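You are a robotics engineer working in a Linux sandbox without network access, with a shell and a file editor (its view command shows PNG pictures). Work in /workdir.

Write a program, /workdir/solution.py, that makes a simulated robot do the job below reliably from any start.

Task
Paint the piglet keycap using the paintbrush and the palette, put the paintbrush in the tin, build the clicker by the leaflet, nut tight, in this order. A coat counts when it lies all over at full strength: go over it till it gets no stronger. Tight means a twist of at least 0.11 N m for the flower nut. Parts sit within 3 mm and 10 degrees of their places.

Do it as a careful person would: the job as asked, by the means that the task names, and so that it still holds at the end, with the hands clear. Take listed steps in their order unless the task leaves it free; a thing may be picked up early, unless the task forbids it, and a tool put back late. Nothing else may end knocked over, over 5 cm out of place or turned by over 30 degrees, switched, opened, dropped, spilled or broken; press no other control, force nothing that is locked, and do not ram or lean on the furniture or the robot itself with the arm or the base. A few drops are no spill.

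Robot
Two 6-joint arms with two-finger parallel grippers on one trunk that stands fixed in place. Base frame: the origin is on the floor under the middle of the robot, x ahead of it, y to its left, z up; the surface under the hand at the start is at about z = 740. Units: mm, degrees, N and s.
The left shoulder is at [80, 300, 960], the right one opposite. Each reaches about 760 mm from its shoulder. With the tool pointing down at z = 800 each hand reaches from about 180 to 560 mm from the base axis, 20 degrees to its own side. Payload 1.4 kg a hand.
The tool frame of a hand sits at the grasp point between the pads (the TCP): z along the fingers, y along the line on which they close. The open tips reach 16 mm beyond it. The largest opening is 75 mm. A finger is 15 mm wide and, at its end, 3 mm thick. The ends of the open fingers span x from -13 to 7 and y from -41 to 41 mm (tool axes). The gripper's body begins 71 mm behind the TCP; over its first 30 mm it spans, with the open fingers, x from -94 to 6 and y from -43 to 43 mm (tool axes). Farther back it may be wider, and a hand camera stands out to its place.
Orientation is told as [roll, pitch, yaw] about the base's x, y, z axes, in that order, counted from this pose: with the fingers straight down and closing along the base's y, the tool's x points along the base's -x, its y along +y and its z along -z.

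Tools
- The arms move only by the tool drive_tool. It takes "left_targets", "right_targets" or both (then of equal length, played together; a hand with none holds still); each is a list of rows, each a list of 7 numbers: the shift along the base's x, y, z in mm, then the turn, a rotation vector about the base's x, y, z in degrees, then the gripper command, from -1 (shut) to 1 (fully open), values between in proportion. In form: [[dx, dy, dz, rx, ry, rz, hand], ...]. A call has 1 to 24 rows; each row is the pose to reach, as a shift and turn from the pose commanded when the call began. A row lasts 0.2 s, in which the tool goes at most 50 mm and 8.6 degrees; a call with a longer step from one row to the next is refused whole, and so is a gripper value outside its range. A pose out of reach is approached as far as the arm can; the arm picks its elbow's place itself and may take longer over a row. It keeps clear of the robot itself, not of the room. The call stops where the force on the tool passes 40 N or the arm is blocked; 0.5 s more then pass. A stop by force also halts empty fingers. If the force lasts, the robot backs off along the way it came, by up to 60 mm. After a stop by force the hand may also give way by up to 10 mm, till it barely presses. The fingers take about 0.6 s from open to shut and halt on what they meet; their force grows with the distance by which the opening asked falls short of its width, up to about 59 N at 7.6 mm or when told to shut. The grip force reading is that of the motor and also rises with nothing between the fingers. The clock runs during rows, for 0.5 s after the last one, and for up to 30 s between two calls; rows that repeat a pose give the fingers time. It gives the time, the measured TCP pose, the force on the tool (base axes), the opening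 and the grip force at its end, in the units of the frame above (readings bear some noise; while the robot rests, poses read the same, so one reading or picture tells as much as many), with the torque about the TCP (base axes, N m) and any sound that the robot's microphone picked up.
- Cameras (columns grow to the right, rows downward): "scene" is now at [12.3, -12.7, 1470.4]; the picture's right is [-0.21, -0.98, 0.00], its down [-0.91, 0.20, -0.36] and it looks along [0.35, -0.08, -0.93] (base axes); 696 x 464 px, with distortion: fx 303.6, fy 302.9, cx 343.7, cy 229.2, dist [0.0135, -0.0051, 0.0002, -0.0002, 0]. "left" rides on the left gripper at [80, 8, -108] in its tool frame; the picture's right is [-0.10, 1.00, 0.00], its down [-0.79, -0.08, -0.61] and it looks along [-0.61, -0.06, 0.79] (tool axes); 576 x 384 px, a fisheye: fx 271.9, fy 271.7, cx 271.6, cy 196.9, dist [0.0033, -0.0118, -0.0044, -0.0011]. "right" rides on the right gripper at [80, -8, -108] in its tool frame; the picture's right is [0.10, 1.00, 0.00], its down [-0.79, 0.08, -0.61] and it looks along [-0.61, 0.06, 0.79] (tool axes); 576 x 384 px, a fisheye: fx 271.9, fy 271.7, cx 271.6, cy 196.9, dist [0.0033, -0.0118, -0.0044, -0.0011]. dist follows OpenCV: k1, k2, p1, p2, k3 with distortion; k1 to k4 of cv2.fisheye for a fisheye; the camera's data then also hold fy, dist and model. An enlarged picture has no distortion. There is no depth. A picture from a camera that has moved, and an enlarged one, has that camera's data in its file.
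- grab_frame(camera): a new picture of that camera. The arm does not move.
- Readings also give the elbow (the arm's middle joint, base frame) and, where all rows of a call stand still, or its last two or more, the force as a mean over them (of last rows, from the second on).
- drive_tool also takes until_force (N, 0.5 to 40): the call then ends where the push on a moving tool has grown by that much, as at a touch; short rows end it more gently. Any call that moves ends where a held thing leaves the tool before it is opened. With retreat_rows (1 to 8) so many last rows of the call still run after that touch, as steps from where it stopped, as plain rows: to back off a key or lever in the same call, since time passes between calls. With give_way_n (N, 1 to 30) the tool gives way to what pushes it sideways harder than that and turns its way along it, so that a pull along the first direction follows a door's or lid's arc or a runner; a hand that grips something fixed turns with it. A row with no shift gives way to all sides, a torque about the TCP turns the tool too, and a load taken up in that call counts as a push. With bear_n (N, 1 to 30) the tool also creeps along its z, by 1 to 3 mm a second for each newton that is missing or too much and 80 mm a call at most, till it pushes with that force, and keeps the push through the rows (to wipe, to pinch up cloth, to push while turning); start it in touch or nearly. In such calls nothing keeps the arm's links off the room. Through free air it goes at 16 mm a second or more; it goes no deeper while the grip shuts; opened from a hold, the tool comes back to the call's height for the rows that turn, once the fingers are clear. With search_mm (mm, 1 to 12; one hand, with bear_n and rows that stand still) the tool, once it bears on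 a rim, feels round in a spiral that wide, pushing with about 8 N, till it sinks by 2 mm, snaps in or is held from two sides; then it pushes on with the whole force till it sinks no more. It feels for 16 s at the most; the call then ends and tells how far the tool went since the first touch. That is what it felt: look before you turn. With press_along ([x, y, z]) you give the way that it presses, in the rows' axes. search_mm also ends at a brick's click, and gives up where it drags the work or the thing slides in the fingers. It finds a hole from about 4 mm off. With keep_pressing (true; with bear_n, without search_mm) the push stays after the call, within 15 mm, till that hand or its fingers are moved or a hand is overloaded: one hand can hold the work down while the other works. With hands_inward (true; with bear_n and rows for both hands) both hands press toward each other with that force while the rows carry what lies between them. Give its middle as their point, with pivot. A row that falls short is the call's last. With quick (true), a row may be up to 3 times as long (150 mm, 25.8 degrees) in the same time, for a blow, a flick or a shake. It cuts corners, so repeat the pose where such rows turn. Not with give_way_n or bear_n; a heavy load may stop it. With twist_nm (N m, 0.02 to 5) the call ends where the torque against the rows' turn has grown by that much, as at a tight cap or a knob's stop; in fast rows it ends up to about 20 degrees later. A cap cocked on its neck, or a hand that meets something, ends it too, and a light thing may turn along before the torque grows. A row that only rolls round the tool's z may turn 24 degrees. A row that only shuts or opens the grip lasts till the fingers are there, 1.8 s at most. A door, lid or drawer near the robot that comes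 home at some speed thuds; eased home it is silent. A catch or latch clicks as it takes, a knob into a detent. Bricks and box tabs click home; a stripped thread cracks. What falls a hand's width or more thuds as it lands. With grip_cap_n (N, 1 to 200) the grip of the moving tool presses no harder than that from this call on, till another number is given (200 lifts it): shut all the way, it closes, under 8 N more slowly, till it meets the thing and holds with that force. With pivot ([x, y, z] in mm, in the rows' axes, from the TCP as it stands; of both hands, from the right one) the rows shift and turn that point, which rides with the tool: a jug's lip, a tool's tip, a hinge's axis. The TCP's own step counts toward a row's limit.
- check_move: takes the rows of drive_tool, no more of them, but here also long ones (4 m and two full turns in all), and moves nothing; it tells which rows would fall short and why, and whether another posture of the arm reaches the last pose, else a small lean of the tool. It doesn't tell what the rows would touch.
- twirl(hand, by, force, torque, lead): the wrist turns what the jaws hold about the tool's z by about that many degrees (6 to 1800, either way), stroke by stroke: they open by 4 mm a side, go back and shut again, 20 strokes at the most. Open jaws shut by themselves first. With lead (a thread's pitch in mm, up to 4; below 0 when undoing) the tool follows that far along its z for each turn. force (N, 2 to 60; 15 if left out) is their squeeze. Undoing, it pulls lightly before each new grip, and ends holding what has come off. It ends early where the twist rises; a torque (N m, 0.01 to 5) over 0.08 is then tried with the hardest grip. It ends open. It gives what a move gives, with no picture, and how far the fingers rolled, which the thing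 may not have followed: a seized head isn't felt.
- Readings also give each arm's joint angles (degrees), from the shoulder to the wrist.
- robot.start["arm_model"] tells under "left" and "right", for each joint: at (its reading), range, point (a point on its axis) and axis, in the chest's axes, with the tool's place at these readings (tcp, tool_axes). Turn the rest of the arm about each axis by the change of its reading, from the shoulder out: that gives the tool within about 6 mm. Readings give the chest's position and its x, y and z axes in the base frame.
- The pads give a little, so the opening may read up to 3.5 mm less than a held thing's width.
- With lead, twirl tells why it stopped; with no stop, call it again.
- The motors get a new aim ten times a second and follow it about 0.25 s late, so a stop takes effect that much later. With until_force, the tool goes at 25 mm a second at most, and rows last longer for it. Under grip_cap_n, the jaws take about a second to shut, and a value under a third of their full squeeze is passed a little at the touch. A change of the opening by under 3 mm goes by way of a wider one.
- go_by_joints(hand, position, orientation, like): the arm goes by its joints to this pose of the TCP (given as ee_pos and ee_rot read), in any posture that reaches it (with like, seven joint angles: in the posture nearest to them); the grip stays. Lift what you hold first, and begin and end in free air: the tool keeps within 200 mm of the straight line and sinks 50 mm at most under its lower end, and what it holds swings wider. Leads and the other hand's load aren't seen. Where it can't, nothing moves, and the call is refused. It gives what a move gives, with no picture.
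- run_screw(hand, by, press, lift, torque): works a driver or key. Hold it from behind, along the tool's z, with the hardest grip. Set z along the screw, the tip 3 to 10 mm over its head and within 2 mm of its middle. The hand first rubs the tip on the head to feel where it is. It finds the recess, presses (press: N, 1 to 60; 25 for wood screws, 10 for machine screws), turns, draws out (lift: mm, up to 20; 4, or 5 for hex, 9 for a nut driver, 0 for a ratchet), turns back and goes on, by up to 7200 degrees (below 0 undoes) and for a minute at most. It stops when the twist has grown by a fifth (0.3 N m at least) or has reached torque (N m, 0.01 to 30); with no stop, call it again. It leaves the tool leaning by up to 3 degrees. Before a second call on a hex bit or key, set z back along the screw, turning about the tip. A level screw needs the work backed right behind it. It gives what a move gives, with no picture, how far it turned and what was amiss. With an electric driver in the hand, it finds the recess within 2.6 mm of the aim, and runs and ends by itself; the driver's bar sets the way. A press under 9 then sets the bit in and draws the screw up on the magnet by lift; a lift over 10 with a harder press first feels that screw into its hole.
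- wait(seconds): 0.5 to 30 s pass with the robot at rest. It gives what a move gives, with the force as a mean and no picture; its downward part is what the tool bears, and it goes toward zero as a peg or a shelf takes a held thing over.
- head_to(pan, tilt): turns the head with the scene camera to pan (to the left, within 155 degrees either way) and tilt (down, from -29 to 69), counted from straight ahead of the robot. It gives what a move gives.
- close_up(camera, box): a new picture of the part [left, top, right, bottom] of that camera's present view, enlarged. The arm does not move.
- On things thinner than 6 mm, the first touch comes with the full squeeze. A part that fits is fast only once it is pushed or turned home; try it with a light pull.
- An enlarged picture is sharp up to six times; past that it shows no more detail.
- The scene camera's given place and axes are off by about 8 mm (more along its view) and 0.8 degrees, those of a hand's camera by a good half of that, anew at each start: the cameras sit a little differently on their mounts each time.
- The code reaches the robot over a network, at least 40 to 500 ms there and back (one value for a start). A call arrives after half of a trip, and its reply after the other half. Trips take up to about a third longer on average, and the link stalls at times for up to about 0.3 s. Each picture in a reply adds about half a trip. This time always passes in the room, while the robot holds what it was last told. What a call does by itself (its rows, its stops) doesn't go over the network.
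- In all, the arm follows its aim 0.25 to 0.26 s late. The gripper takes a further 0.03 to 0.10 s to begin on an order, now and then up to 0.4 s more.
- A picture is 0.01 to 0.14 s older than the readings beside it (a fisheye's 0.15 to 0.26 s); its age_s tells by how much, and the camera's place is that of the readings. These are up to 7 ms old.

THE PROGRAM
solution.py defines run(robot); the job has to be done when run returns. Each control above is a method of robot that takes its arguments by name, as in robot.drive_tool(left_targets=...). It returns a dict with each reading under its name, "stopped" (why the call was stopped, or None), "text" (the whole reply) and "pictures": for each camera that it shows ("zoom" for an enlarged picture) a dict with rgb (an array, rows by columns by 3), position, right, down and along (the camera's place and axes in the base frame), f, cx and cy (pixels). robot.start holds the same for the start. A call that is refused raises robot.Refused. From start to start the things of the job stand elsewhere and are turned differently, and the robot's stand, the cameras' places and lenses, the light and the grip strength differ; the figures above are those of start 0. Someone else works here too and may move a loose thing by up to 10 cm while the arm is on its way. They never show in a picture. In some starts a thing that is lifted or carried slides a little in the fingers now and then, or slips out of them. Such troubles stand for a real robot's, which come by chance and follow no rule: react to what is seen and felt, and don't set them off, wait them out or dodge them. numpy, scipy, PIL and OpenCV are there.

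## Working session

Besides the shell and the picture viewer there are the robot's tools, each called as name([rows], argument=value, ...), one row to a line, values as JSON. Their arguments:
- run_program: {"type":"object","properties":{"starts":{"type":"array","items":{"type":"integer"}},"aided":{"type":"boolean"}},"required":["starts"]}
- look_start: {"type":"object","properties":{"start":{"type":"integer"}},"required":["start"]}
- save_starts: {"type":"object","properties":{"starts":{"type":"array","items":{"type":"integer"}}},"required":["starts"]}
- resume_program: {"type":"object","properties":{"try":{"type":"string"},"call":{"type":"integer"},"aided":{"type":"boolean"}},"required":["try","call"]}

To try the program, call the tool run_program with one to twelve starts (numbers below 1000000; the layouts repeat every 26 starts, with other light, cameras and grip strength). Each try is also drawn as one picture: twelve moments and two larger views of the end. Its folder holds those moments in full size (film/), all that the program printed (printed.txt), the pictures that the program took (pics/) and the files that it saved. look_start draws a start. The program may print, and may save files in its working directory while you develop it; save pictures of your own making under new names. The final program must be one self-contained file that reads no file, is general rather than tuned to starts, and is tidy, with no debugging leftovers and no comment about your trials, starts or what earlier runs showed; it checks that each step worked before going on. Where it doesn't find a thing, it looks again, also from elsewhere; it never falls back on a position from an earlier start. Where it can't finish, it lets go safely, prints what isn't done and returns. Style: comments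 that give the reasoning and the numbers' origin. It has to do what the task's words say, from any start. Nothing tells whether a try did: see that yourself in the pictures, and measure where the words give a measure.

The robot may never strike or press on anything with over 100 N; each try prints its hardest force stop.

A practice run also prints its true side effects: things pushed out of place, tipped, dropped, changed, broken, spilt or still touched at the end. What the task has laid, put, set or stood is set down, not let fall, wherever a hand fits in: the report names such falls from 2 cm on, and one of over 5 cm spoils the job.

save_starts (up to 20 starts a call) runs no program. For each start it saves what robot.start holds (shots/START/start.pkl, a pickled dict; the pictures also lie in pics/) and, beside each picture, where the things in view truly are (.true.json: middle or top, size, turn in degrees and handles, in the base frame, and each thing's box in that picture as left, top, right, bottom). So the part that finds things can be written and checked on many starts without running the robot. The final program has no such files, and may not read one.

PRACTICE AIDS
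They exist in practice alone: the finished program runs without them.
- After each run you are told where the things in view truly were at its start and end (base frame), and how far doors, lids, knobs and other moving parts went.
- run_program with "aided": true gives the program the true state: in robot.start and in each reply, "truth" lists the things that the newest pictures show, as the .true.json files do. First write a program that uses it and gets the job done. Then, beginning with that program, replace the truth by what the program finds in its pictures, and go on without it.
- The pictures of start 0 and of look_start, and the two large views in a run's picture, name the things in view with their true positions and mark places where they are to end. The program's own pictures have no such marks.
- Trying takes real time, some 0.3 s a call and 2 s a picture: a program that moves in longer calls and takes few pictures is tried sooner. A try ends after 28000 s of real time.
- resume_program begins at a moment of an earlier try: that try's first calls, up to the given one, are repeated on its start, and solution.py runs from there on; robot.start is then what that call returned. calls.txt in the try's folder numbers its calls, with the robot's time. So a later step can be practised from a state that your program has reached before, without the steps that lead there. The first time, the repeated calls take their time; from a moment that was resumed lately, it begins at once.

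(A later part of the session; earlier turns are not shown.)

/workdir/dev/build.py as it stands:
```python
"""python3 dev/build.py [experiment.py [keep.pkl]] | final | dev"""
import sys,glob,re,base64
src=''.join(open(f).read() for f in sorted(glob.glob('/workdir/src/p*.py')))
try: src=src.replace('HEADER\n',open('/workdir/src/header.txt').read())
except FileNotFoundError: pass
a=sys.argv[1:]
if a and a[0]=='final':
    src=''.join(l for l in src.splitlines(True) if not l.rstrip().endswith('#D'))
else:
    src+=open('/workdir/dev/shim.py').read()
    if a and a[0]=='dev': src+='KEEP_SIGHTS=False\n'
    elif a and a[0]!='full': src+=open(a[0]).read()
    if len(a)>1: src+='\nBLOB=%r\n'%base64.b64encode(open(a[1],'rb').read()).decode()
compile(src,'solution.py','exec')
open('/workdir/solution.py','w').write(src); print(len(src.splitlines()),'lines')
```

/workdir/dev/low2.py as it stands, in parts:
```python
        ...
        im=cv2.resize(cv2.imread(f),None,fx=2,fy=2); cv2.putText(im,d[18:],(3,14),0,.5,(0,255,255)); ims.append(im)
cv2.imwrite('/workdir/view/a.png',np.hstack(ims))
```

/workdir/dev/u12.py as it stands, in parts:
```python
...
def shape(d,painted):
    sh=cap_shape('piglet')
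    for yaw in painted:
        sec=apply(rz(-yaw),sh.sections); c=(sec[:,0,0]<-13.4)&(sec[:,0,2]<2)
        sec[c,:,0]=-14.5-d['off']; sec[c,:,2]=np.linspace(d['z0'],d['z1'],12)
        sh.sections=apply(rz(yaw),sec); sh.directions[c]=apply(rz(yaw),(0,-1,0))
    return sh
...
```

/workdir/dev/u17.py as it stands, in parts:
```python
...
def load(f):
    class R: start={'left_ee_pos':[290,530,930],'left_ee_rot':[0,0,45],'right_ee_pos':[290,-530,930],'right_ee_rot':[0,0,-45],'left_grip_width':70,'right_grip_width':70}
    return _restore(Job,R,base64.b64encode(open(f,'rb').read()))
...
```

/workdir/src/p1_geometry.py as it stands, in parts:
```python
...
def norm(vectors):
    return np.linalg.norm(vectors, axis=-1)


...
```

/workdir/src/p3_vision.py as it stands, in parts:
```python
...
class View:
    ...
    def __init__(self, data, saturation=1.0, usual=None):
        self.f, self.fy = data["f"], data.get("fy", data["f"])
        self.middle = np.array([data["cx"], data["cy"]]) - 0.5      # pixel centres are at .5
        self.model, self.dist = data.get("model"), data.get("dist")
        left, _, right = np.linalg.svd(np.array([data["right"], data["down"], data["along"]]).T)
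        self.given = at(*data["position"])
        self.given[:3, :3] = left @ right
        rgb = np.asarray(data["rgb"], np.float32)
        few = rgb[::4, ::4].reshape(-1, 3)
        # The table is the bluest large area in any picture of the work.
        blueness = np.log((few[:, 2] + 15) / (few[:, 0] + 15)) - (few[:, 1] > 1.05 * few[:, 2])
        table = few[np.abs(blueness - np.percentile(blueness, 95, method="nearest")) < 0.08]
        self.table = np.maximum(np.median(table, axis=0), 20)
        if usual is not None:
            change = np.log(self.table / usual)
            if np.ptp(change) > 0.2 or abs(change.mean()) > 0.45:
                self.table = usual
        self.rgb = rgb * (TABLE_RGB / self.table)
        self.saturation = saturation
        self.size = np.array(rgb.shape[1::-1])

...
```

run_program(starts=[200,201,202,203,204,205,206,207,208,209,210,211])

```text
start 200: the program ran to its end; ended at 1279 s after 738 calls; force stops 0; side effects: none; picture: runs/066_start200/film.png
truly, at the start (base frame, mm): paintbrush middle [357.0, -230.0, 762.0], turned 3.0 degrees; piglet keycap middle [372.0, -70.0, 747.0], turned 85.0 degrees; palette middle [482.0, -375.0, 745.0], turned -104.0 degrees; tin top [271.0, -365.0, 744.0], turned -95.0 degrees; clicker base middle [256.0, -11.0, 759.0], turned 87.0 degrees; clicker cover middle [504.0, 272.0, 744.0], turned 97.0 degrees; flower nut middle [434.0, 256.0, 747.0], turned -5.0 degrees; hen keycap middle [394.0, 145.0, 747.0], turned -65.0 degrees; cow keycap middle [479.0, -63.0, 747.0], turned -17.0 degrees; panda keycap middle [329.0, 74.0, 747.0], turned -44.0 degrees; brush rest middle [358.0, -235.0, 752.0], turned -87.0 degrees; tin middle [271.0, -365.0, 749.0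], turned -95.0 degrees; first switch stem middle [251.0, -89.0, 774.0], slid to -0.0 (shut 0.0, open 3.0); second switch stem middle [254.0, -51.0, 774.0], slid to -0.0 (shut 0.0, open 3.0); leaflet middle [626.0, -70.0, 873.0], turned -87.0 degrees; fourth switch stem middle [258.0, 25.0, 774.0], slid to -0.0 (shut 0.0, open 3.0)
truly, at the end (base frame, mm): paintbrush middle [270.0, -365.0, 749.0], turned -5.0 degrees; piglet keycap middle [260.0, 24.0, 781.0], turned 87.0 degrees; palette middle [482.0, -375.0, 745.0], turned -104.0 degrees; tin top [269.0, -364.0, 744.0], turned -95.0 degrees; clicker base middle [258.0, -12.0, 759.0], turned 86.0 degrees; clicker cover middle [257.0, -12.0, 762.0], turned 87.0 degrees; flower nut middle [263.0, 73.0, 774.0], turned -50.0 degrees; hen keycap middle [253.0, -89.0, 781.0], turned 86.0 degrees; cow keycap middle [255.0, -51.0, 781.0], turned 86.0 degrees; panda keycap middle [258.0, -14.0, 781.0], turned 86.0 degrees; tin middle [269.0, -364.0, 749.0], turned -95.0 degrees; brush rest middle [357.0, -235.0, 752.0], turned -87.0 degrees
truly, parts that move: first switch stem slides from 0 (shut) to 3 (open) mm: -0 at the start, -0 to 3 on the way, -0 at the end; second switch stem slides from 0 (shut) to 3 (open) mm: -0 at the start, -0 to -0 on the way, -0 at the end; fourth switch stem slides from 0 (shut) to 3 (open) mm: -0 at the start, -0 to 3 on the way, -0 at the end; third switch stem slides from 0 (shut) to 3 (open) mm: -0 at the start, -0 to 3 on the way, -0 at the end
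Done.

start 201: the program ran to its end; ended at 1423 s after 726 calls; force stops 0; side effects: none; picture: runs/066_start201/film.png
truly, at the start (base frame, mm): paintbrush middle [369.0, -339.0, 762.0], turned 6.0 degrees; piglet keycap middle [360.0, 98.0, 747.0], turned 33.0 degrees; palette middle [463.0, -219.0, 745.0], turned 89.0 degrees; tin top [276.0, -300.0, 744.0], turned -96.0 degrees; clicker base middle [443.0, -14.0, 759.0], turned -87.0 degrees; clicker cover middle [524.0, 234.0, 744.0], turned -171.0 degrees; flower nut middle [377.0, 184.0, 747.0], turned 144.0 degrees; hen keycap middle [268.0, 247.0, 747.0], turned -87.0 degrees; cow keycap middle [280.0, 47.0, 747.0], turned -65.0 degrees; panda keycap middle [316.0, 159.0, 747.0], turned 35.0 degrees; brush rest middle [370.0, -344.0, 752.0], turned -84.0 degrees; tin middle [276.0, -300.0, 749.0], turned -96.0 degrees; first switch stem middle [439.0, 64.0, 774.0], slid to -0.0 (shut 0.0, open 3.0); fourth switch stem middle [445.0, -50.0, 774.0], slid to -0.0 (shut 0.0, open 3.0); second switch stem middle [441.0, 26.0, 774.0], slid to -0.0 (shut 0.0, open 3.0); leaflet middle [630.0, -98.0, 873.0], turned -89.0 degrees
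truly, at the end (base frame, mm): paintbrush middle [272.0, -303.0, 749.0], turned -8.0 degrees; piglet keycap middle [410.0, 70.0, 781.0], turned 44.0 degrees; palette middle [463.0, -219.0, 745.0], turned 89.0 degrees; tin top [271.0, -299.0, 744.0], turned -96.0 degrees; clicker base middle [384.0, 45.0, 759.0], turned 44.0 degrees; clicker cover middle [383.0, 44.0, 762.0], turned 44.0 degrees; flower nut middle [445.0, 104.0, 774.0], turned 5.0 degrees; hen keycap middle [328.0, -9.0, 781.0], turned 44.0 degrees; cow keycap middle [355.0, 17.0, 781.0], turned 44.0 degrees; panda keycap middle [382.0, 44.0, 781.0], turned 44.0 degrees; brush rest middle [370.0, -344.0, 752.0], turned -84.0 degrees; tin middle [271.0, -299.0, 749.0], turned -96.0 degrees
truly, parts that move: first switch stem slides from 0 (shut) to 3 (open) mm: -0 at the start, -0 to -0 on the way, -0 at the end; fourth switch stem slides from 0 (shut) to 3 (open) mm: -0 at the start, -0 to 3 on the way, -0 at the end; second switch stem slides from 0 (shut) to 3 (open) mm: -0 at the start, -0 to 3 on the way, -0 at the end; third switch stem slides from 0 (shut) to 3 (open) mm: -0 at the start, -0 to 3 on the way, -0 at the end
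click the hen on: the hen is not where it was
Done.

start 202: the program ran to its end; ended at 1375 s after 748 calls; force stops 0; side effects: none; picture: runs/066_start202/film.png
truly, at the start (base frame, mm): paintbrush middle [361.0, -269.0, 762.0], turned 8.0 degrees; piglet keycap middle [291.0, 107.0, 747.0], turned -67.0 degrees; palette middle [474.0, -334.0, 745.0], turned 89.0 degrees; tin top [282.0, -215.0, 744.0], turned -89.0 degrees; clicker base middle [345.0, -36.0, 759.0], turned 3.0 degrees; clicker cover middle [533.0, 313.0, 744.0], turned 174.0 degrees; flower nut middle [249.0, 247.0, 747.0], turned 143.0 degrees; hen keycap middle [432.0, 190.0, 747.0], turned 154.0 degrees; cow keycap middle [382.0, 50.0, 747.0], turned -87.0 degrees; panda keycap middle [408.0, 135.0, 747.0], turned -72.0 degrees; brush rest middle [362.0, -274.0, 752.0], turned -82.0 degrees; tin middle [282.0, -215.0, 749.0], turned -89.0 degrees; fourth switch stem middle [381.0, -34.0, 774.0], slid to -0.0 (shut 0.0, open 3.0); third switch stem middle [343.0, -36.0, 774.0], slid to -0.0 (shut 0.0, open 3.0); second switch stem middle [305.0, -38.0, 774.0], slid to -0.0 (shut 0.0, open 3.0); first switch stem middle [267.0, -40.0, 774.0], slid to -0.0 (shut 0.0, open 3.0)
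truly, at the end (base frame, mm): paintbrush middle [280.0, -215.0, 749.0], turned 179.0 degrees; piglet keycap middle [331.0, 104.0, 781.0], turned 87.0 degrees; palette middle [474.0, -334.0, 745.0], turned 90.0 degrees; tin top [278.0, -216.0, 744.0], turned -90.0 degrees; clicker base middle [330.0, 68.0, 759.0], turned 87.0 degrees; clicker cover middle [329.0, 68.0, 762.0], turned 88.0 degrees; flower nut middle [334.0, 153.0, 774.0], turned 9.0 degrees; hen keycap middle [326.0, -10.0, 781.0], turned 86.0 degrees; cow keycap middle [328.0, 28.0, 781.0], turned 88.0 degrees; panda keycap middle [330.0, 66.0, 781.0], turned 88.0 degrees; brush rest middle [362.0, -274.0, 752.0], turned -82.0 degrees; tin middle [278.0, -216.0, 749.0], turned -90.0 degrees; fourth switch stem middle [331.0, 104.0, 774.0], slid to -0.0 (shut 0.0, open 3.0)
truly, parts that move: fourth switch stem slides from 0 (shut) to 3 (open) mm: -0 at the start, -0 to 3 on the way, -0 at the end; third switch stem slides from 0 (shut) to 3 (open) mm: -0 at the start, -0 to 3 on the way, -0 at the end; second switch stem slides from 0 (shut) to 3 (open) mm: -0 at the start, -0 to 3 on the way, -0 at the end; first switch stem slides from 0 (shut) to 3 (open) mm: -0 at the start, -0 to 3 on the way, -0 at the end
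click the cow on: the cow is not where it was
Done.

start 203: the program ran to its end; ended at 1273 s after 704 calls; force stops 0; side effects: none; picture: runs/066_start203/film.png
truly, at the start (base frame, mm): paintbrush middle [552.0, -197.0, 762.0], turned 3.0 degrees; piglet keycap middle [424.0, 190.0, 747.0], turned -119.0 degrees; palette middle [666.0, -218.0, 745.0], turned 95.0 degrees; tin top [346.0, -198.0, 744.0], turned -89.0 degrees; clicker base middle [425.0, -6.0, 759.0], turned -10.0 degrees; clicker cover middle [556.0, 368.0, 744.0], turned -89.0 degrees; flower nut middle [352.0, 332.0, 747.0], turned 135.0 degrees; hen keycap middle [559.0, 179.0, 747.0], turned -82.0 degrees; cow keycap middle [490.0, 250.0, 747.0], turned 50.0 degrees; panda keycap middle [447.0, 370.0, 747.0], turned -137.0 degrees; tin middle [346.0, -198.0, 749.0], turned -89.0 degrees; brush rest middle [553.0, -202.0, 752.0], turned -87.0 degrees; fourth switch stem middle [460.0, -12.0, 774.0], slid to -0.0 (shut 0.0, open 3.0); third switch stem middle [423.0, -6.0, 774.0], slid to -0.0 (shut 0.0, open 3.0); first switch stem middle [348.0, 7.0, 774.0], slid to -0.0 (shut 0.0, open 3.0); second switch stem middle [386.0, 1.0, 774.0], slid to -0.0 (shut 0.0, open 3.0)
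truly, at the end (base frame, mm): paintbrush middle [342.0, -199.0, 749.0], turned 0.0 degrees; piglet keycap middle [377.0, 107.0, 781.0], turned 88.0 degrees; palette middle [667.0, -218.0, 745.0], turned 95.0 degrees; tin top [343.0, -197.0, 744.0], turned -89.0 degrees; clicker base middle [376.0, 71.0, 759.0], turned 88.0 degrees; clicker cover middle [376.0, 71.0, 762.0], turned 88.0 degrees; flower nut middle [379.0, 156.0, 774.0], turned 126.0 degrees; hen keycap middle [373.0, -7.0, 781.0], turned 88.0 degrees; cow keycap middle [375.0, 31.0, 781.0], turned 88.0 degrees; panda keycap middle [376.0, 69.0, 781.0], turned 88.0 degrees; tin middle [343.0, -197.0, 749.0], turned -89.0 degrees
truly, parts that move: fourth switch stem slides from 0 (shut) to 3 (open) mm: -0 at the start, -0 to 3 on the way, -0 at the end; third switch stem slides from 0 (shut) to 3 (open) mm: -0 at the start, -0 to 3 on the way, -0 at the end; first switch stem slides from 0 (shut) to 3 (open) mm: -0 at the start, -0 to 3 on the way, -0 at the end; second switch stem slides from 0 (shut) to 3 (open) mm: -0 at the start, -0 to 3 on the way, -0 at the end
Done.

start 204: the program ran to its end; ended at 1441 s after 667 calls; force stops 0; side effects: none; picture: runs/066_start204/film.png
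truly, at the start (base frame, mm): paintbrush middle [434.0, -300.0, 762.0], turned -1.0 degrees; piglet keycap middle [382.0, 51.0, 747.0], turned -93.0 degrees; palette middle [515.0, -276.0, 745.0], turned -97.0 degrees; tin top [339.0, -380.0, 744.0], turned -91.0 degrees; clicker base middle [372.0, -50.0, 759.0], turned 19.0 degrees; clicker cover middle [514.0, 164.0, 744.0], turned 86.0 degrees; flower nut middle [452.0, 197.0, 747.0], turned -87.0 degrees; hen keycap middle [354.0, 224.0, 747.0], turned -170.0 degrees; cow keycap middle [524.0, 1.0, 747.0], turned -9.0 degrees; panda keycap middle [361.0, 127.0, 747.0], turned -119.0 degrees; brush rest middle [435.0, -305.0, 752.0], turned -91.0 degrees; tin middle [339.0, -380.0, 749.0], turned -91.0 degrees; second switch stem middle [334.0, -63.0, 774.0], slid to -0.0 (shut 0.0, open 3.0); first switch stem middle [298.0, -76.0, 774.0], slid to -0.0 (shut 0.0, open 3.0); third switch stem middle [370.0, -51.0, 774.0], slid to -0.0 (shut 0.0, open 3.0); fourth switch stem middle [406.0, -38.0, 774.0], slid to -0.0 (shut 0.0, open 3.0)
truly, at the end (base frame, mm): paintbrush middle [334.0, -378.0, 749.0], turned -1.0 degrees; piglet keycap middle [404.0, 71.0, 781.0], turned 60.0 degrees; palette middle [515.0, -275.0, 745.0], turned -97.0 degrees; tin top [336.0, -379.0, 744.0], turned -91.0 degrees; clicker base middle [386.0, 40.0, 759.0], turned 60.0 degrees; clicker cover middle [386.0, 40.0, 762.0], turned 60.0 degrees; flower nut middle [428.0, 113.0, 774.0], turned 152.0 degrees; hen keycap middle [347.0, -28.0, 781.0], turned 60.0 degrees; cow keycap middle [366.0, 5.0, 781.0], turned 60.0 degrees; panda keycap middle [385.0, 38.0, 781.0], turned 60.0 degrees; tin middle [336.0, -379.0, 749.0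], turned -91.0 degrees; brush rest middle [435.0, -305.0, 752.0], turned -92.0 degrees
truly, parts that move: second switch stem slides from 0 (shut) to 3 (open) mm: -0 at the start, -0 to 3 on the way, -0 at the end; first switch stem slides from 0 (shut) to 3 (open) mm: -0 at the start, -0 to 3 on the way, -0 at the end; third switch stem slides from 0 (shut) to 3 (open) mm: -0 at the start, -0 to 3 on the way, -0 at the end; fourth switch stem slides from 0 (shut) to 3 (open) mm: -0 at the start, -0 to 3 on the way, -0 at the end
Done.

start 205: the program ran to its end; ended at 1439 s after 756 calls; force stops 0; side effects: none; picture: runs/066_start205/film.png
truly, at the start (base frame, mm): paintbrush middle [412.0, -391.0, 762.0], turned -2.0 degrees; piglet keycap middle [360.0, -69.0, 747.0], turned -110.0 degrees; palette middle [501.0, -342.0, 745.0], turned -103.0 degrees; tin top [323.0, -372.0, 744.0], turned -81.0 degrees; clicker base middle [433.0, -163.0, 759.0], turned -161.0 degrees; clicker cover middle [516.0, 102.0, 744.0], turned -94.0 degrees; flower nut middle [371.0, 156.0, 747.0], turned 166.0 degrees; hen keycap middle [437.0, 39.0, 747.0], turned 116.0 degrees; cow keycap middle [453.0, -53.0, 747.0], turned -25.0 degrees; panda keycap middle [290.0, -63.0, 747.0], turned 159.0 degrees; fourth switch stem middle [399.0, -175.0, 774.0], slid to -0.0 (shut 0.0, open 3.0); brush rest middle [413.0, -396.0, 752.0], turned -92.0 degrees; tin middle [323.0, -372.0, 749.0], turned -81.0 degrees; third switch stem middle [435.0, -162.0, 774.0], slid to -0.0 (shut 0.0, open 3.0); second switch stem middle [471.0, -150.0, 774.0], slid to -0.0 (shut 0.0, open 3.0); first switch stem middle [507.0, -138.0, 774.0], slid to -0.0 (shut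 0.0, open 3.0)
truly, at the end (base frame, mm): paintbrush middle [323.0, -371.0, 749.0], turned -171.0 degrees; piglet keycap middle [320.0, -130.0, 781.0], turned -122.0 degrees; palette middle [502.0, -342.0, 745.0], turned -103.0 degrees; tin top [323.0, -372.0, 744.0], turned -81.0 degrees; clicker base middle [339.0, -100.0, 759.0], turned -122.0 degrees; clicker cover middle [339.0, -100.0, 762.0], turned -122.0 degrees; flower nut middle [295.0, -172.0, 774.0], turned 86.0 degrees; hen keycap middle [381.0, -33.0, 781.0], turned -122.0 degrees; cow keycap middle [361.0, -66.0, 781.0], turned -122.0 degrees; panda keycap middle [341.0, -98.0, 781.0], turned -122.0 degrees; tin middle [323.0, -372.0, 749.0], turned -81.0 degrees; brush rest middle [413.0, -394.0, 752.0], turned -91.0 degrees; fourth switch stem middle [320.0, -130.0, 774.0], slid to -0.0 (shut 0.0, open 3.0)
truly, parts that move: fourth switch stem slides from 0 (shut) to 3 (open) mm: -0 at the start, -0 to 3 on the way, -0 at the end; third switch stem slides from 0 (shut) to 3 (open) mm: -0 at the start, -0 to 3 on the way, -0 at the end; second switch stem slides from 0 (shut) to 3 (open) mm: -0 at the start, -0 to 3 on the way, -0 at the end; first switch stem slides from 0 (shut) to 3 (open) mm: -0 at the start, -0 to 3 on the way, -0 at the end
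Done.

start 206: the program ran to its end; ended at 1247 s after 704 calls; force stops 1, the hardest at 40 N; side effects: none; picture: runs/066_start206/film.png
truly, at the start (base frame, mm): paintbrush middle [456.0, -296.0, 762.0], turned 18.0 degrees; piglet keycap middle [518.0, 20.0, 747.0], turned -109.0 degrees; palette middle [555.0, -361.0, 745.0], turned 87.0 degrees; tin top [360.0, -299.0, 744.0], turned -94.0 degrees; clicker base middle [418.0, -126.0, 759.0], turned 0.0 degrees; clicker cover middle [676.0, 233.0, 744.0], turned -160.0 degrees; flower nut middle [572.0, 336.0, 747.0], turned -76.0 degrees; hen keycap middle [451.0, 178.0, 747.0], turned 170.0 degrees; cow keycap middle [572.0, -26.0, 747.0], turned 168.0 degrees; panda keycap middle [402.0, 242.0, 747.0], turned 90.0 degrees; tin middle [360.0, -299.0, 749.0], turned -94.0 degrees; brush rest middle [458.0, -300.0, 752.0], turned -72.0 degrees; second switch stem middle [378.0, -126.0, 774.0], slid to -0.0 (shut 0.0, open 3.0); third switch stem middle [416.0, -126.0, 774.0], slid to -0.0 (shut 0.0, open 3.0); first switch stem middle [340.0, -127.0, 774.0], slid to -0.0 (shut 0.0, open 3.0); fourth switch stem middle [454.0, -126.0, 774.0], slid to -0.0 (shut 0.0, open 3.0)
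truly, at the end (base frame, mm): paintbrush middle [360.0, -298.0, 749.0], turned -4.0 degrees; piglet keycap middle [428.0, 48.0, 781.0], turned 59.0 degrees; palette middle [555.0, -361.0, 745.0], turned 88.0 degrees; tin top [361.0, -299.0, 744.0], turned -94.0 degrees; clicker base middle [410.0, 17.0, 759.0], turned 59.0 degrees; clicker cover middle [411.0, 17.0, 762.0], turned 59.0 degrees; flower nut middle [454.0, 90.0, 774.0], turned -151.0 degrees; hen keycap middle [370.0, -50.0, 781.0], turned 59.0 degrees; cow keycap middle [389.0, -17.0, 781.0], turned 59.0 degrees; panda keycap middle [409.0, 15.0, 781.0], turned 59.0 degrees; tin middle [361.0, -299.0, 749.0], turned -94.0 degrees; brush rest middle [459.0, -299.0, 752.0], turned -73.0 degrees
truly, parts that move: second switch stem slides from 0 (shut) to 3 (open) mm: -0 at the start, -0 to 3 on the way, -0 at the end; third switch stem slides from 0 (shut) to 3 (open) mm: -0 at the start, -0 to 3 on the way, -0 at the end; first switch stem slides from 0 (shut) to 3 (open) mm: -0 at the start, -0 to 3 on the way, -0 at the end; fourth switch stem slides from 0 (shut) to 3 (open) mm: -0 at the start, -0 to 3 on the way, -0 at the end
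Done.

start 207: the program ran to its end; ended at 1246 s after 697 calls; force stops 0; side effects: none; picture: runs/066_start207/film.png
truly, at the start (base frame, mm): paintbrush middle [385.0, -336.0, 762.0], turned 28.0 degrees; piglet keycap middle [383.0, 106.0, 747.0], turned -23.0 degrees; palette middle [410.0, -93.0, 745.0], turned -26.0 degrees; tin top [267.0, -255.0, 744.0], turned -94.0 degrees; clicker base middle [306.0, 28.0, 759.0], turned -169.0 degrees; clicker cover middle [473.0, 226.0, 744.0], turned -80.0 degrees; flower nut middle [343.0, 368.0, 747.0], turned -42.0 degrees; hen keycap middle [350.0, 240.0, 747.0], turned 10.0 degrees; cow keycap middle [361.0, 183.0, 747.0], turned -88.0 degrees; panda keycap middle [299.0, 140.0, 747.0], turned 128.0 degrees; brush rest middle [387.0, -340.0, 752.0], turned -62.0 degrees; tin middle [267.0, -255.0, 749.0], turned -94.0 degrees; first switch stem middle [383.0, 42.0, 774.0], slid to -0.0 (shut 0.0, open 3.0); second switch stem middle [345.0, 35.0, 774.0], slid to -0.0 (shut 0.0, open 3.0); third switch stem middle [308.0, 28.0, 774.0], slid to -0.0 (shut 0.0, open 3.0); fourth switch stem middle [271.0, 21.0, 774.0], slid to -0.0 (shut 0.0, open 3.0)
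truly, at the end (base frame, mm): paintbrush middle [267.0, -256.0, 749.0], turned -5.0 degrees; piglet keycap middle [363.0, 75.0, 781.0], turned 60.0 degrees; palette middle [410.0, -93.0, 745.0], turned -27.0 degrees; tin top [267.0, -255.0, 744.0], turned -94.0 degrees; clicker base middle [345.0, 44.0, 759.0], turned 60.0 degrees; clicker cover middle [345.0, 44.0, 762.0], turned 60.0 degrees; flower nut middle [387.0, 117.0, 774.0], turned -104.0 degrees; hen keycap middle [306.0, -24.0, 781.0], turned 60.0 degrees; cow keycap middle [325.0, 9.0, 781.0], turned 60.0 degrees; panda keycap middle [344.0, 42.0, 781.0], turned 60.0 degrees; brush rest middle [388.0, -340.0, 752.0], turned -62.0 degrees; tin middle [267.0, -255.0, 749.0], turned -94.0 degrees
truly, parts that move: first switch stem slides from 0 (shut) to 3 (open) mm: -0 at the start, -0 to 3 on the way, -0 at the end; second switch stem slides from 0 (shut) to 3 (open) mm: -0 at the start, -0 to -0 on the way, -0 at the end; third switch stem slides from 0 (shut) to 3 (open) mm: -0 at the start, -0 to 3 on the way, -0 at the end; fourth switch stem slides from 0 (shut) to 3 (open) mm: -0 at the start, -0 to 3 on the way, -0 at the end
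paint the piglet's first wall: the piglet is not where it was
Done.

start 208: the program ran to its end; ended at 1284 s after 716 calls; force stops 0; side effects: none; picture: runs/066_start208/film.png
truly, at the start (base frame, mm): paintbrush middle [310.0, -308.0, 762.0], turned 2.0 degrees; piglet keycap middle [246.0, 120.0, 747.0], turned -40.0 degrees; palette middle [400.0, -224.0, 745.0], turned -104.0 degrees; tin top [229.0, -242.0, 744.0], turned -94.0 degrees; clicker base middle [275.0, -48.0, 759.0], turned -4.0 degrees; clicker cover middle [512.0, 285.0, 744.0], turned 163.0 degrees; flower nut middle [244.0, 279.0, 747.0], turned 67.0 degrees; hen keycap middle [354.0, 281.0, 747.0], turned 106.0 degrees; cow keycap middle [388.0, 50.0, 747.0], turned -85.0 degrees; panda keycap middle [209.0, 194.0, 747.0], turned -91.0 degrees; brush rest middle [311.0, -313.0, 752.0], turned -88.0 degrees; tin middle [229.0, -242.0, 749.0], turned -94.0 degrees; fourth switch stem middle [311.0, -50.0, 774.0], slid to -0.0 (shut 0.0, open 3.0); third switch stem middle [273.0, -48.0, 774.0], slid to -0.0 (shut 0.0, open 3.0); leaflet middle [582.0, -49.0, 873.0], turned -90.0 degrees; second switch stem middle [235.0, -45.0, 774.0], slid to -0.0 (shut 0.0, open 3.0)
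truly, at the end (base frame, mm): paintbrush middle [236.0, -241.0, 748.0], turned 177.0 degrees; piglet keycap middle [350.0, 127.0, 781.0], turned 59.0 degrees; palette middle [400.0, -223.0, 745.0], turned -104.0 degrees; tin top [233.0, -243.0, 744.0], turned -94.0 degrees; clicker base middle [332.0, 96.0, 759.0], turned 59.0 degrees; clicker cover middle [332.0, 96.0, 762.0], turned 59.0 degrees; flower nut middle [375.0, 169.0, 774.0], turned 89.0 degrees; hen keycap middle [291.0, 29.0, 781.0], turned 59.0 degrees; cow keycap middle [311.0, 62.0, 781.0], turned 59.0 degrees; panda keycap middle [331.0, 94.0, 781.0], turned 59.0 degrees; brush rest middle [311.0, -313.0, 752.0], turned -88.0 degrees; tin middle [233.0, -243.0, 749.0], turned -94.0 degrees; fourth switch stem middle [350.0, 127.0, 774.0], slid to -0.0 (shut 0.0, open 3.0)
truly, parts that move: fourth switch stem slides from 0 (shut) to 3 (open) mm: -0 at the start, -0 to 3 on the way, -0 at the end; third switch stem slides from 0 (shut) to 3 (open) mm: -0 at the start, -0 to 3 on the way, -0 at the end; second switch stem slides from 0 (shut) to 3 (open) mm: -0 at the start, -0 to 3 on the way, -0 at the end; first switch stem slides from 0 (shut) to 3 (open) mm: -0 at the start, -0 to -0 on the way, -0 at the end
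Done.

start 209: the program ran to its end; ended at 1312 s after 722 calls; force stops 0; side effects: none; picture: runs/066_start209/film.png
truly, at the start (base frame, mm): paintbrush middle [353.0, -355.0, 762.0], turned 16.0 degrees; piglet keycap middle [329.0, -52.0, 747.0], turned 47.0 degrees; palette middle [516.0, -421.0, 745.0], turned -159.0 degrees; tin top [255.0, -383.0, 744.0], turned -93.0 degrees; clicker base middle [305.0, -182.0, 759.0], turned -162.0 degrees; clicker cover middle [481.0, 221.0, 744.0], turned -111.0 degrees; flower nut middle [344.0, 238.0, 747.0], turned -98.0 degrees; hen keycap middle [376.0, 126.0, 747.0], turned -151.0 degrees; cow keycap middle [449.0, -48.0, 747.0], turned -8.0 degrees; panda keycap middle [364.0, 24.0, 747.0], turned 21.0 degrees; brush rest middle [355.0, -360.0, 752.0], turned -74.0 degrees; second switch stem middle [343.0, -170.0, 774.0], slid to -0.0 (shut 0.0, open 3.0); first switch stem middle [379.0, -158.0, 774.0], slid to -0.0 (shut 0.0, open 3.0); third switch stem middle [307.0, -181.0, 774.0], slid to -0.0 (shut 0.0, open 3.0); fourth switch stem middle [271.0, -193.0, 774.0], slid to -0.0 (shut 0.0, open 3.0); tin middle [255.0, -383.0, 749.0], turned -93.0 degrees
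truly, at the end (base frame, mm): paintbrush middle [247.0, -383.0, 748.0], turned -2.0 degrees; piglet keycap middle [271.0, 50.0, 781.0], turned 120.0 degrees; palette middle [516.0, -421.0, 745.0], turned -159.0 degrees; tin top [251.0, -382.0, 744.0], turned -92.0 degrees; clicker base middle [289.0, 19.0, 759.0], turned 120.0 degrees; clicker cover middle [290.0, 18.0, 762.0], turned 120.0 degrees; flower nut middle [247.0, 93.0, 774.0], turned 166.0 degrees; hen keycap middle [328.0, -49.0, 781.0], turned 120.0 degrees; cow keycap middle [309.0, -16.0, 781.0], turned 120.0 degrees; panda keycap middle [290.0, 17.0, 781.0], turned 120.0 degrees; tin middle [251.0, -382.0, 749.0], turned -92.0 degrees; brush rest middle [355.0, -359.0, 752.0], turned -74.0 degrees
truly, parts that move: second switch stem slides from 0 (shut) to 3 (open) mm: -0 at the start, -0 to 3 on the way, -0 at the end; first switch stem slides from 0 (shut) to 3 (open) mm: -0 at the start, -0 to 3 on the way, -0 at the end; third switch stem slides from 0 (shut) to 3 (open) mm: -0 at the start, -0 to 3 on the way, -0 at the end; fourth switch stem slides from 0 (shut) to 3 (open) mm: -0 at the start, -0 to 3 on the way, -0 at the end
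Done.

start 210: the program ran to its end; ended at 1465 s after 734 calls; force stops 0; side effects: none; picture: runs/066_start210/film.png
truly, at the start (base frame, mm): paintbrush middle [410.0, -324.0, 762.0], turned 4.0 degrees; piglet keycap middle [424.0, 61.0, 747.0], turned 139.0 degrees; palette middle [499.0, -232.0, 745.0], turned -78.0 degrees; tin top [333.0, -280.0, 744.0], turned -91.0 degrees; clicker base middle [403.0, -66.0, 759.0], turned -12.0 degrees; clicker cover middle [561.0, 159.0, 744.0], turned -66.0 degrees; flower nut middle [343.0, 375.0, 747.0], turned 132.0 degrees; hen keycap middle [344.0, 172.0, 747.0], turned 43.0 degrees; cow keycap middle [460.0, 128.0, 747.0], turned 118.0 degrees; panda keycap middle [278.0, 217.0, 747.0], turned 95.0 degrees; brush rest middle [411.0, -329.0, 752.0], turned -86.0 degrees; tin middle [333.0, -280.0, 749.0], turned -91.0 degrees; fourth switch stem middle [438.0, -73.0, 774.0], slid to -0.0 (shut 0.0, open 3.0); third switch stem middle [401.0, -66.0, 774.0], slid to -0.0 (shut 0.0, open 3.0); second switch stem middle [364.0, -58.0, 774.0], slid to -0.0 (shut 0.0, open 3.0); first switch stem middle [327.0, -50.0, 774.0], slid to -0.0 (shut 0.0, open 3.0)
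truly, at the end (base frame, mm): paintbrush middle [329.0, -281.0, 749.0], turned -1.0 degrees; piglet keycap middle [388.0, 38.0, 781.0], turned -45.0 degrees; palette middle [500.0, -232.0, 745.0], turned -78.0 degrees; tin top [330.0, -279.0, 744.0], turned -90.0 degrees; clicker base middle [362.0, 63.0, 759.0], turned -45.0 degrees; clicker cover middle [363.0, 63.0, 762.0], turned -45.0 degrees; flower nut middle [422.0, 3.0, 774.0], turned 130.0 degrees; hen keycap middle [307.0, 118.0, 781.0], turned -45.0 degrees; cow keycap middle [334.0, 91.0, 781.0], turned -45.0 degrees; panda keycap middle [361.0, 64.0, 781.0], turned -45.0 degrees; brush rest middle [411.0, -328.0, 752.0], turned -86.0 degrees; tin middle [330.0, -279.0, 749.0], turned -90.0 degrees
truly, parts that move: fourth switch stem slides from 0 (shut) to 3 (open) mm: -0 at the start, -0 to 3 on the way, -0 at the end; third switch stem slides from 0 (shut) to 3 (open) mm: -0 at the start, -0 to 3 on the way, -0 at the end; second switch stem slides from 0 (shut) to 3 (open) mm: -0 at the start, -0 to 3 on the way, -0 at the end; first switch stem slides from 0 (shut) to 3 (open) mm: -0 at the start, -0 to 3 on the way, -0 at the end
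put the nut on: the nut has missed the stud
put the nut on: the nut has missed the stud
Done.

start 211: the program ran to its end; ended at 1374 s after 801 calls; force stops 0; side effects: none; picture: runs/066_start211/film.png
truly, at the start (base frame, mm): paintbrush middle [467.0, -361.0, 762.0], turned 2.0 degrees; piglet keycap middle [428.0, -91.0, 747.0], turned -21.0 degrees; palette middle [560.0, -393.0, 745.0], turned -75.0 degrees; tin top [363.0, -374.0, 744.0], turned -96.0 degrees; clicker base middle [518.0, -135.0, 759.0], turned -90.0 degrees; clicker cover middle [351.0, 198.0, 744.0], turned -86.0 degrees; flower nut middle [577.0, 255.0, 747.0], turned 70.0 degrees; hen keycap middle [478.0, 66.0, 747.0], turned 9.0 degrees; cow keycap middle [514.0, 130.0, 747.0], turned 158.0 degrees; panda keycap middle [423.0, 174.0, 747.0], turned -71.0 degrees; tin middle [363.0, -374.0, 749.0], turned -96.0 degrees; brush rest middle [468.0, -366.0, 752.0], turned -88.0 degrees; fourth switch stem middle [518.0, -171.0, 774.0], slid to -0.0 (shut 0.0, open 3.0); third switch stem middle [518.0, -133.0, 774.0], slid to -0.0 (shut 0.0, open 3.0); second switch stem middle [518.0, -95.0, 774.0], slid to -0.0 (shut 0.0, open 3.0); first switch stem middle [518.0, -57.0, 774.0], slid to -0.0 (shut 0.0, open 3.0)
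truly, at the end (base frame, mm): paintbrush middle [359.0, -376.0, 748.0], turned -6.0 degrees; piglet keycap middle [460.0, -66.0, 781.0], turned -75.0 degrees; palette middle [561.0, -394.0, 745.0], turned -75.0 degrees; tin top [359.0, -373.0, 744.0], turned -96.0 degrees; clicker base middle [451.0, -31.0, 759.0], turned -75.0 degrees; clicker cover middle [450.0, -31.0, 762.0], turned -76.0 degrees; flower nut middle [472.0, -113.0, 774.0], turned 1.0 degrees; hen keycap middle [431.0, 45.0, 781.0], turned -76.0 degrees; cow keycap middle [441.0, 8.0, 781.0], turned -76.0 degrees; panda keycap middle [450.0, -29.0, 781.0], turned -75.0 degrees; tin middle [359.0, -373.0, 749.0], turned -96.0 degrees; brush rest middle [468.0, -366.0, 752.0], turned -88.0 degrees
truly, parts that move: fourth switch stem slides from 0 (shut) to 3 (open) mm: -0 at the start, -0 to 3 on the way, -0 at the end; third switch stem slides from 0 (shut) to 3 (open) mm: -0 at the start, -0 to 3 on the way, -0 at the end; second switch stem slides from 0 (shut) to 3 (open) mm: -0 at the start, -0 to 3 on the way, -0 at the end; first switch stem slides from 0 (shut) to 3 (open) mm: -0 at the start, -0 to 3 on the way, -0 at the end
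Done.
```

```bash
cd /workdir; ls runs/066_start200 runs/066_start200/film; ls runs/066_start200/pics | wc -l; ls runs/066_start200/pics | sed -n '1,12p'; sed -n '60,75p' runs/066_start200/calls.txt | cut -c1-220; python3 -c "
from PIL import Image
import glob
for f in sorted(glob.glob('runs/066_start200/film/*')): print(f, Image.open(f).size)"
```

```text
runs/066_start200:
calls.txt
film
film.png
pics
printed.txt
solution.py

runs/066_start200/film:
00_0s.png
01_35s.png
02_86s.png
03_126s.png
04_191s.png
05_313s.png
06_438s.png
07_673s.png
08_789s.png
09_928s.png
10_1146s.png
11_1279s.png
502
000_left.json
000_left.png
000_right.json
000_right.png
000_scene.json
000_scene.png
003_scene.json
003_scene.png
004_zoom.json
004_zoom.png
005_zoom.json
005_zoom.png
60 71.5 s drive_tool
61 73.5 s drive_tool
62 73.5 s close_up
63 74.8 s drive_tool
64 79.8 s drive_tool
65 81.0 s drive_tool
66 84.2 s drive_tool
67 84.3 s grab_frame
68 85.9 s drive_tool
69 86.0 s grab_frame
70 88.0 s drive_tool
71 90.0 s drive_tool
72 92.0 s drive_tool
73 94.1 s drive_tool
74 95.3 s drive_tool
75 97.3 s drive_tool
runs/066_start200/film/00_0s.png (640, 400)
runs/066_start200/film/01_35s.png (640, 400)
runs/066_start200/film/02_86s.png (640, 400)
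runs/066_start200/film/03_126s.png (640, 400)
runs/066_start200/film/04_191s.png (640, 400)
runs/066_start200/film/05_313s.png (640, 400)
runs/066_start200/film/06_438s.png (640, 400)
runs/066_start200/film/07_673s.png (640, 400)
runs/066_start200/film/08_789s.png (640, 400)
runs/066_start200/film/09_928s.png (640, 400)
runs/066_start200/film/10_1146s.png (640, 400)
runs/066_start200/film/11_1279s.png (640, 400)
```

View /workdir/runs/066_start210/film.png

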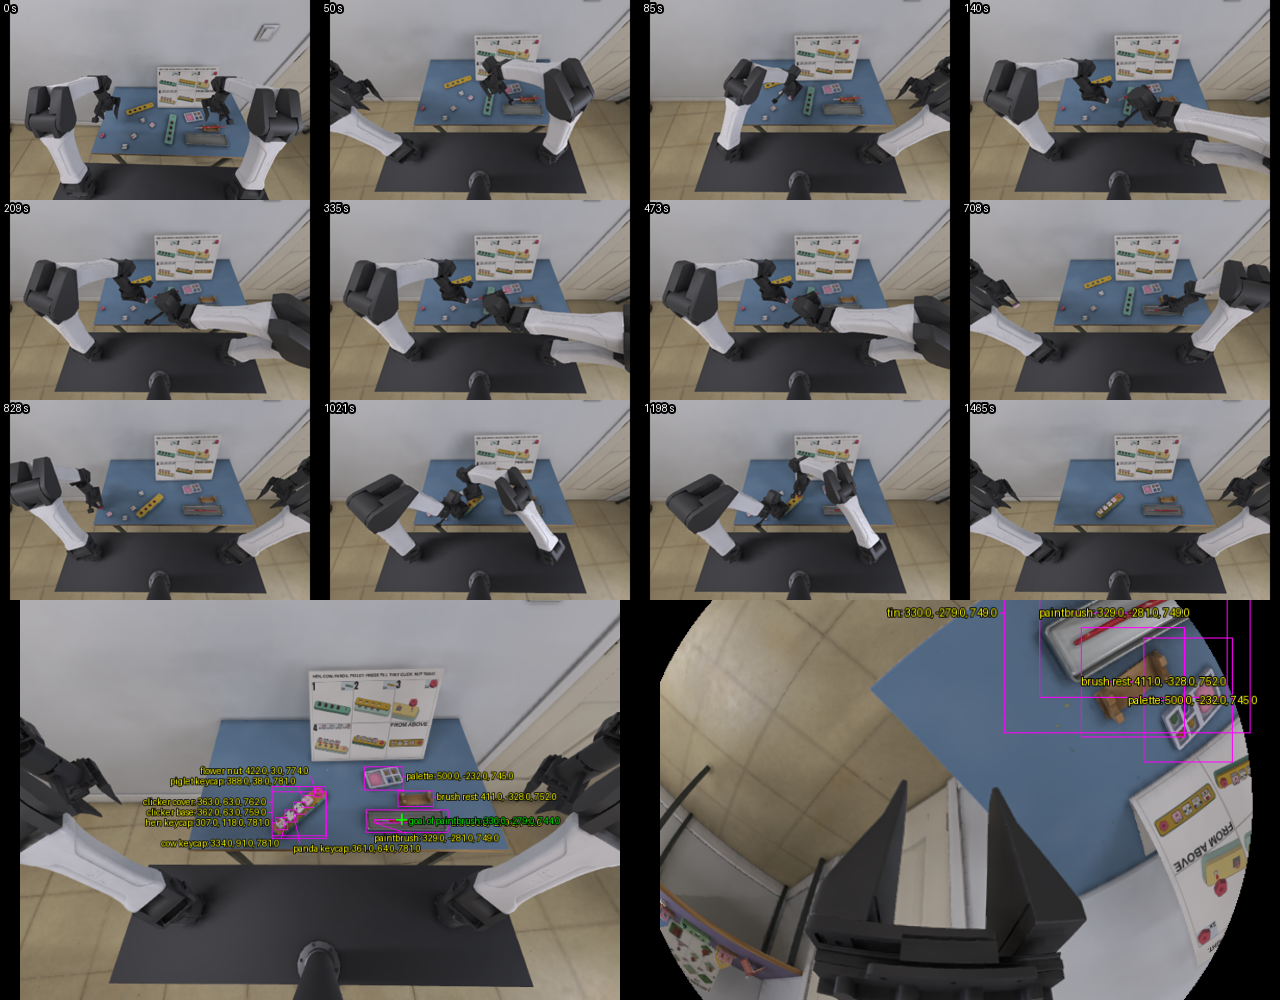

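```bash
cd /workdir; cat runs/066_start200/pics/004_zoom.json | head -c 700; cat > dev/walls.py <<'EOF'
"""python3 dev/walls.py 066 : last close-up of each wall at the easel, for every try of a run"""
import sys,glob,json,numpy as np,cv2
rows=[]
for d in sorted(glob.glob(f'/workdir/runs/{sys.argv[1]}_start*')):
    items=[]
    for f in sorted(glob.glob(d+'/pics/*_zoom.json'),key=lambda f:int(f.split('/')[-1].split('_')[0])):
        j=json.load(open(f)); j=j.get('camera',j) if isinstance(j.get('camera'),dict) else j
        items.append((int(f.split('/')[-1].split('_')[0]),np.array(j['position']),f[:-4]+'png'))
    # the easel: where the holding hand's camera stands for most pictures
    P=np.array([p for _,p,_ in items]); cnt=(np.linalg.norm(P[:,None]-P[None],axis=-1)<15).sum(1)
    cnt[P[:,2]>1300]=0
    c=P[cnt.argmax()]; e=[(n,f) for n,p,f in items if np.linalg.norm(p-c)<20]
    groups=[[e[0]]]
    for a in e[1:]:
        (groups[-1].append(a) if a[0]-groups[-1][-1][0]<12 else groups.append([a]))
    groups=[g for g in groups if len(g)>5]
    print(d[14:],[(g[-1][0],len(g)) for g in groups])
    ims=[cv2.imread(g[-1][1]) for g in groups][-4:]
    def crop(im):
        h,w=im.shape[:2]; im=im[int(.18*h):int(.85*h),int(.2*w):int(.8*w)]
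        return cv2.resize(im,(165,180),interpolation=cv2.INTER_AREA)
    row=np.hstack([crop(i) for i in ims]+[np.zeros((180,165,3),np.uint8)]*(4-len(ims)))
    cv2.putText(row,d.split('start')[1],(3,16),0,.55,(0,255,255),2); rows.append(row)
if len(rows)%2: rows.append(0*rows[0])
cv2.imwrite('/workdir/view/a.png',np.vstack([np.hstack([rows[i],np.zeros((180,12,3),np.uint8),rows[i+1]]) for i in range(0,len(rows),2)]))
EOF
python3 dev/walls.py 066
```

```text
{"position": [23.4, -0.0, 1478.1], "right": [0.0004, -1.0, 0.0], "down": [-0.8825, -0.0003, -0.4704], "along": [0.4704, 0.0002, -0.8825], "f": 1870.3, "cx": 338.7, "cy": -90.8, "age_s": 0.04}066_start200 [(160, 22), (242, 20), (330, 23), (406, 19)]
066_start201 [(181, 30), (261, 19), (345, 20), (439, 27)]
066_start202 [(149, 20), (242, 23), (332, 25), (416, 22)]
066_start203 [(157, 24), (239, 19), (319, 19), (418, 31)]
066_start204 [(167, 24), (256, 23), (328, 17), (403, 19)]
066_start205 [(160, 22), (247, 21), (321, 17), (402, 21)]
066_start206 [(163, 22), (252, 23), (331, 19), (405, 17)]
066_start207 [(169, 24), (276, 30), (363, 23), (445, 21)]
066_start208 [(175, 22), (268, 25), (349, 21), (431, 21)]
066_start209 [(157, 23), (241, 21), (321, 19), (406, 23)]
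066_start210 [(167, 22), (257, 23), (341, 21), (413, 17)]
066_start211 [(190, 24), (309, 37), (385, 19), (464, 21)]
```

View /workdir/view/a.png

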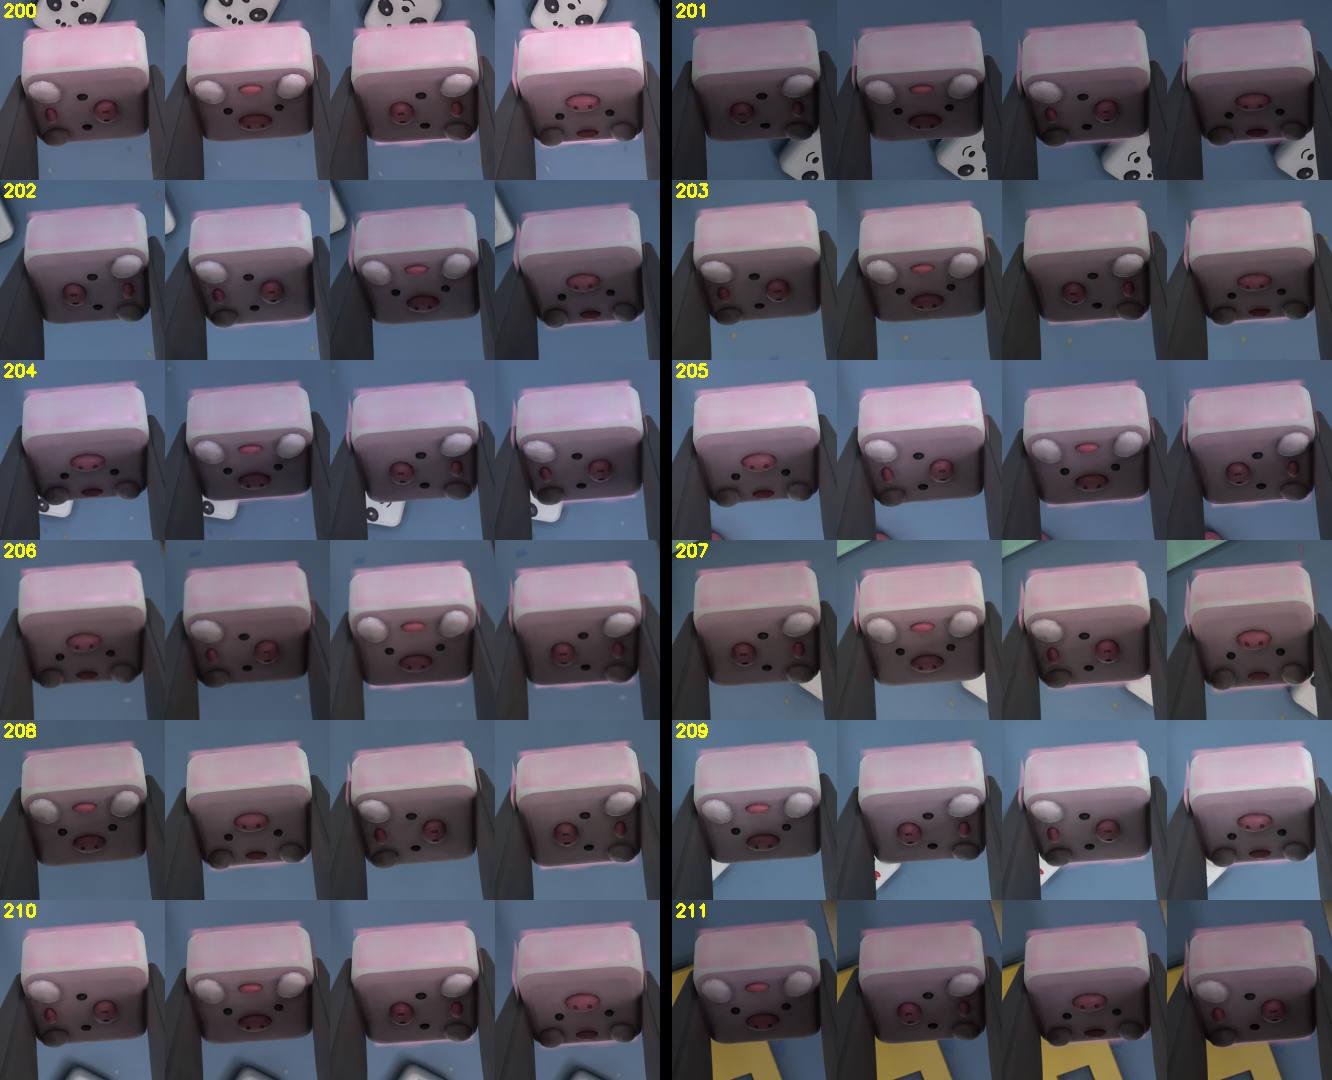

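```bash
cd /workdir; grep -v "drive_tool$\|close_up$\|grab_frame$" runs/066_start206/calls.txt | head; cat runs/066_start206/printed.txt; awk '$2>780 && $2<1010' runs/066_start210/calls.txt | awk '{printf "%s:%s:%s ", $1,$2,substr($4,1,2)}'; echo; python3 dev/build.py full
```

```text
2 4.2 s head_to
Done.
414:781.9:dr 415:784.0:dr 416:786.2:dr 417:788.1:dr 418:790.3:dr 419:790.6:cl 420:794.7:dr 421:795.0:cl 422:796.8:dr 423:797.0:cl 424:799.0:dr 425:799.3:cl 426:801.7:dr 427:803.9:dr 428:807.2:dr 429:807.5:cl 430:809.2:dr 431:811.0:dr 432:811.3:cl 433:813.6:dr 434:817.5:dr 435:817.8:cl 436:819.9:dr 437:820.2:cl 438:822.6:dr 439:824.8:dr 440:826.2:dr 441:828.4:dr 442:828.6:cl 443:832.5:dr 444:832.8:gr 445:834.3:dr 446:834.6:cl 447:835.1:gr 448:835.5:cl 449:837.5:dr 450:839.6:dr 451:841.8:dr 452:844.0:dr 453:846.2:dr 454:849.0:dr 455:850.1:dr 456:853.7:dr 457:854.9:dr 458:858.5:dr 459:859.7:dr 460:863.3:dr 461:864.5:dr 462:868.0:dr 463:869.2:dr 464:872.8:dr 465:874.1:dr 466:875.9:dr 467:877.7:dr 468:878.0:gr 469:879.6:dr 470:879.9:cl 471:880.3:gr 472:880.8:cl 473:883.0:dr 474:885.8:dr 475:887.0:dr 476:890.6:dr 477:891.7:dr 478:895.3:dr 479:896.5:dr 480:900.1:dr 481:901.3:dr 482:904.9:dr 483:906.0:dr 484:909.6:dr 485:910.8:dr 486:912.6:dr 487:914.5:dr 488:914.8:gr 489:916.4:dr 490:916.7:cl 491:917.1:gr 492:917.6:cl 493:919.8:dr 494:922.0:dr 495:924.1:dr 496:926.9:dr 497:928.1:dr 498:931.7:dr 499:932.9:dr 500:936.5:dr 501:936.7:cl 502:938.3:dr 503:940.0:dr 504:940.3:cl 505:942.1:dr 506:947.0:dr 507:947.3:cl 508:948.9:dr 509:949.2:cl 510:951.6:dr 511:953.8:dr 512:957.6:dr 513:959.0:dr 514:960.4:dr 515:965.7:dr 516:967.5:dr 517:967.8:cl 518:968.3:cl 519:970.7:dr 520:972.9:dr 521:974.8:dr 522:976.2:dr 523:981.0:dr 524:982.8:dr 525:987.8:dr 526:988.1:cl 527:990.1:dr 528:991.5:dr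 529:996.3:dr 530:997.7:dr 531:1002.7:dr 532:1003.0:cl 533:1004.8:dr 534:1006.2:dr 
2454 lines
```

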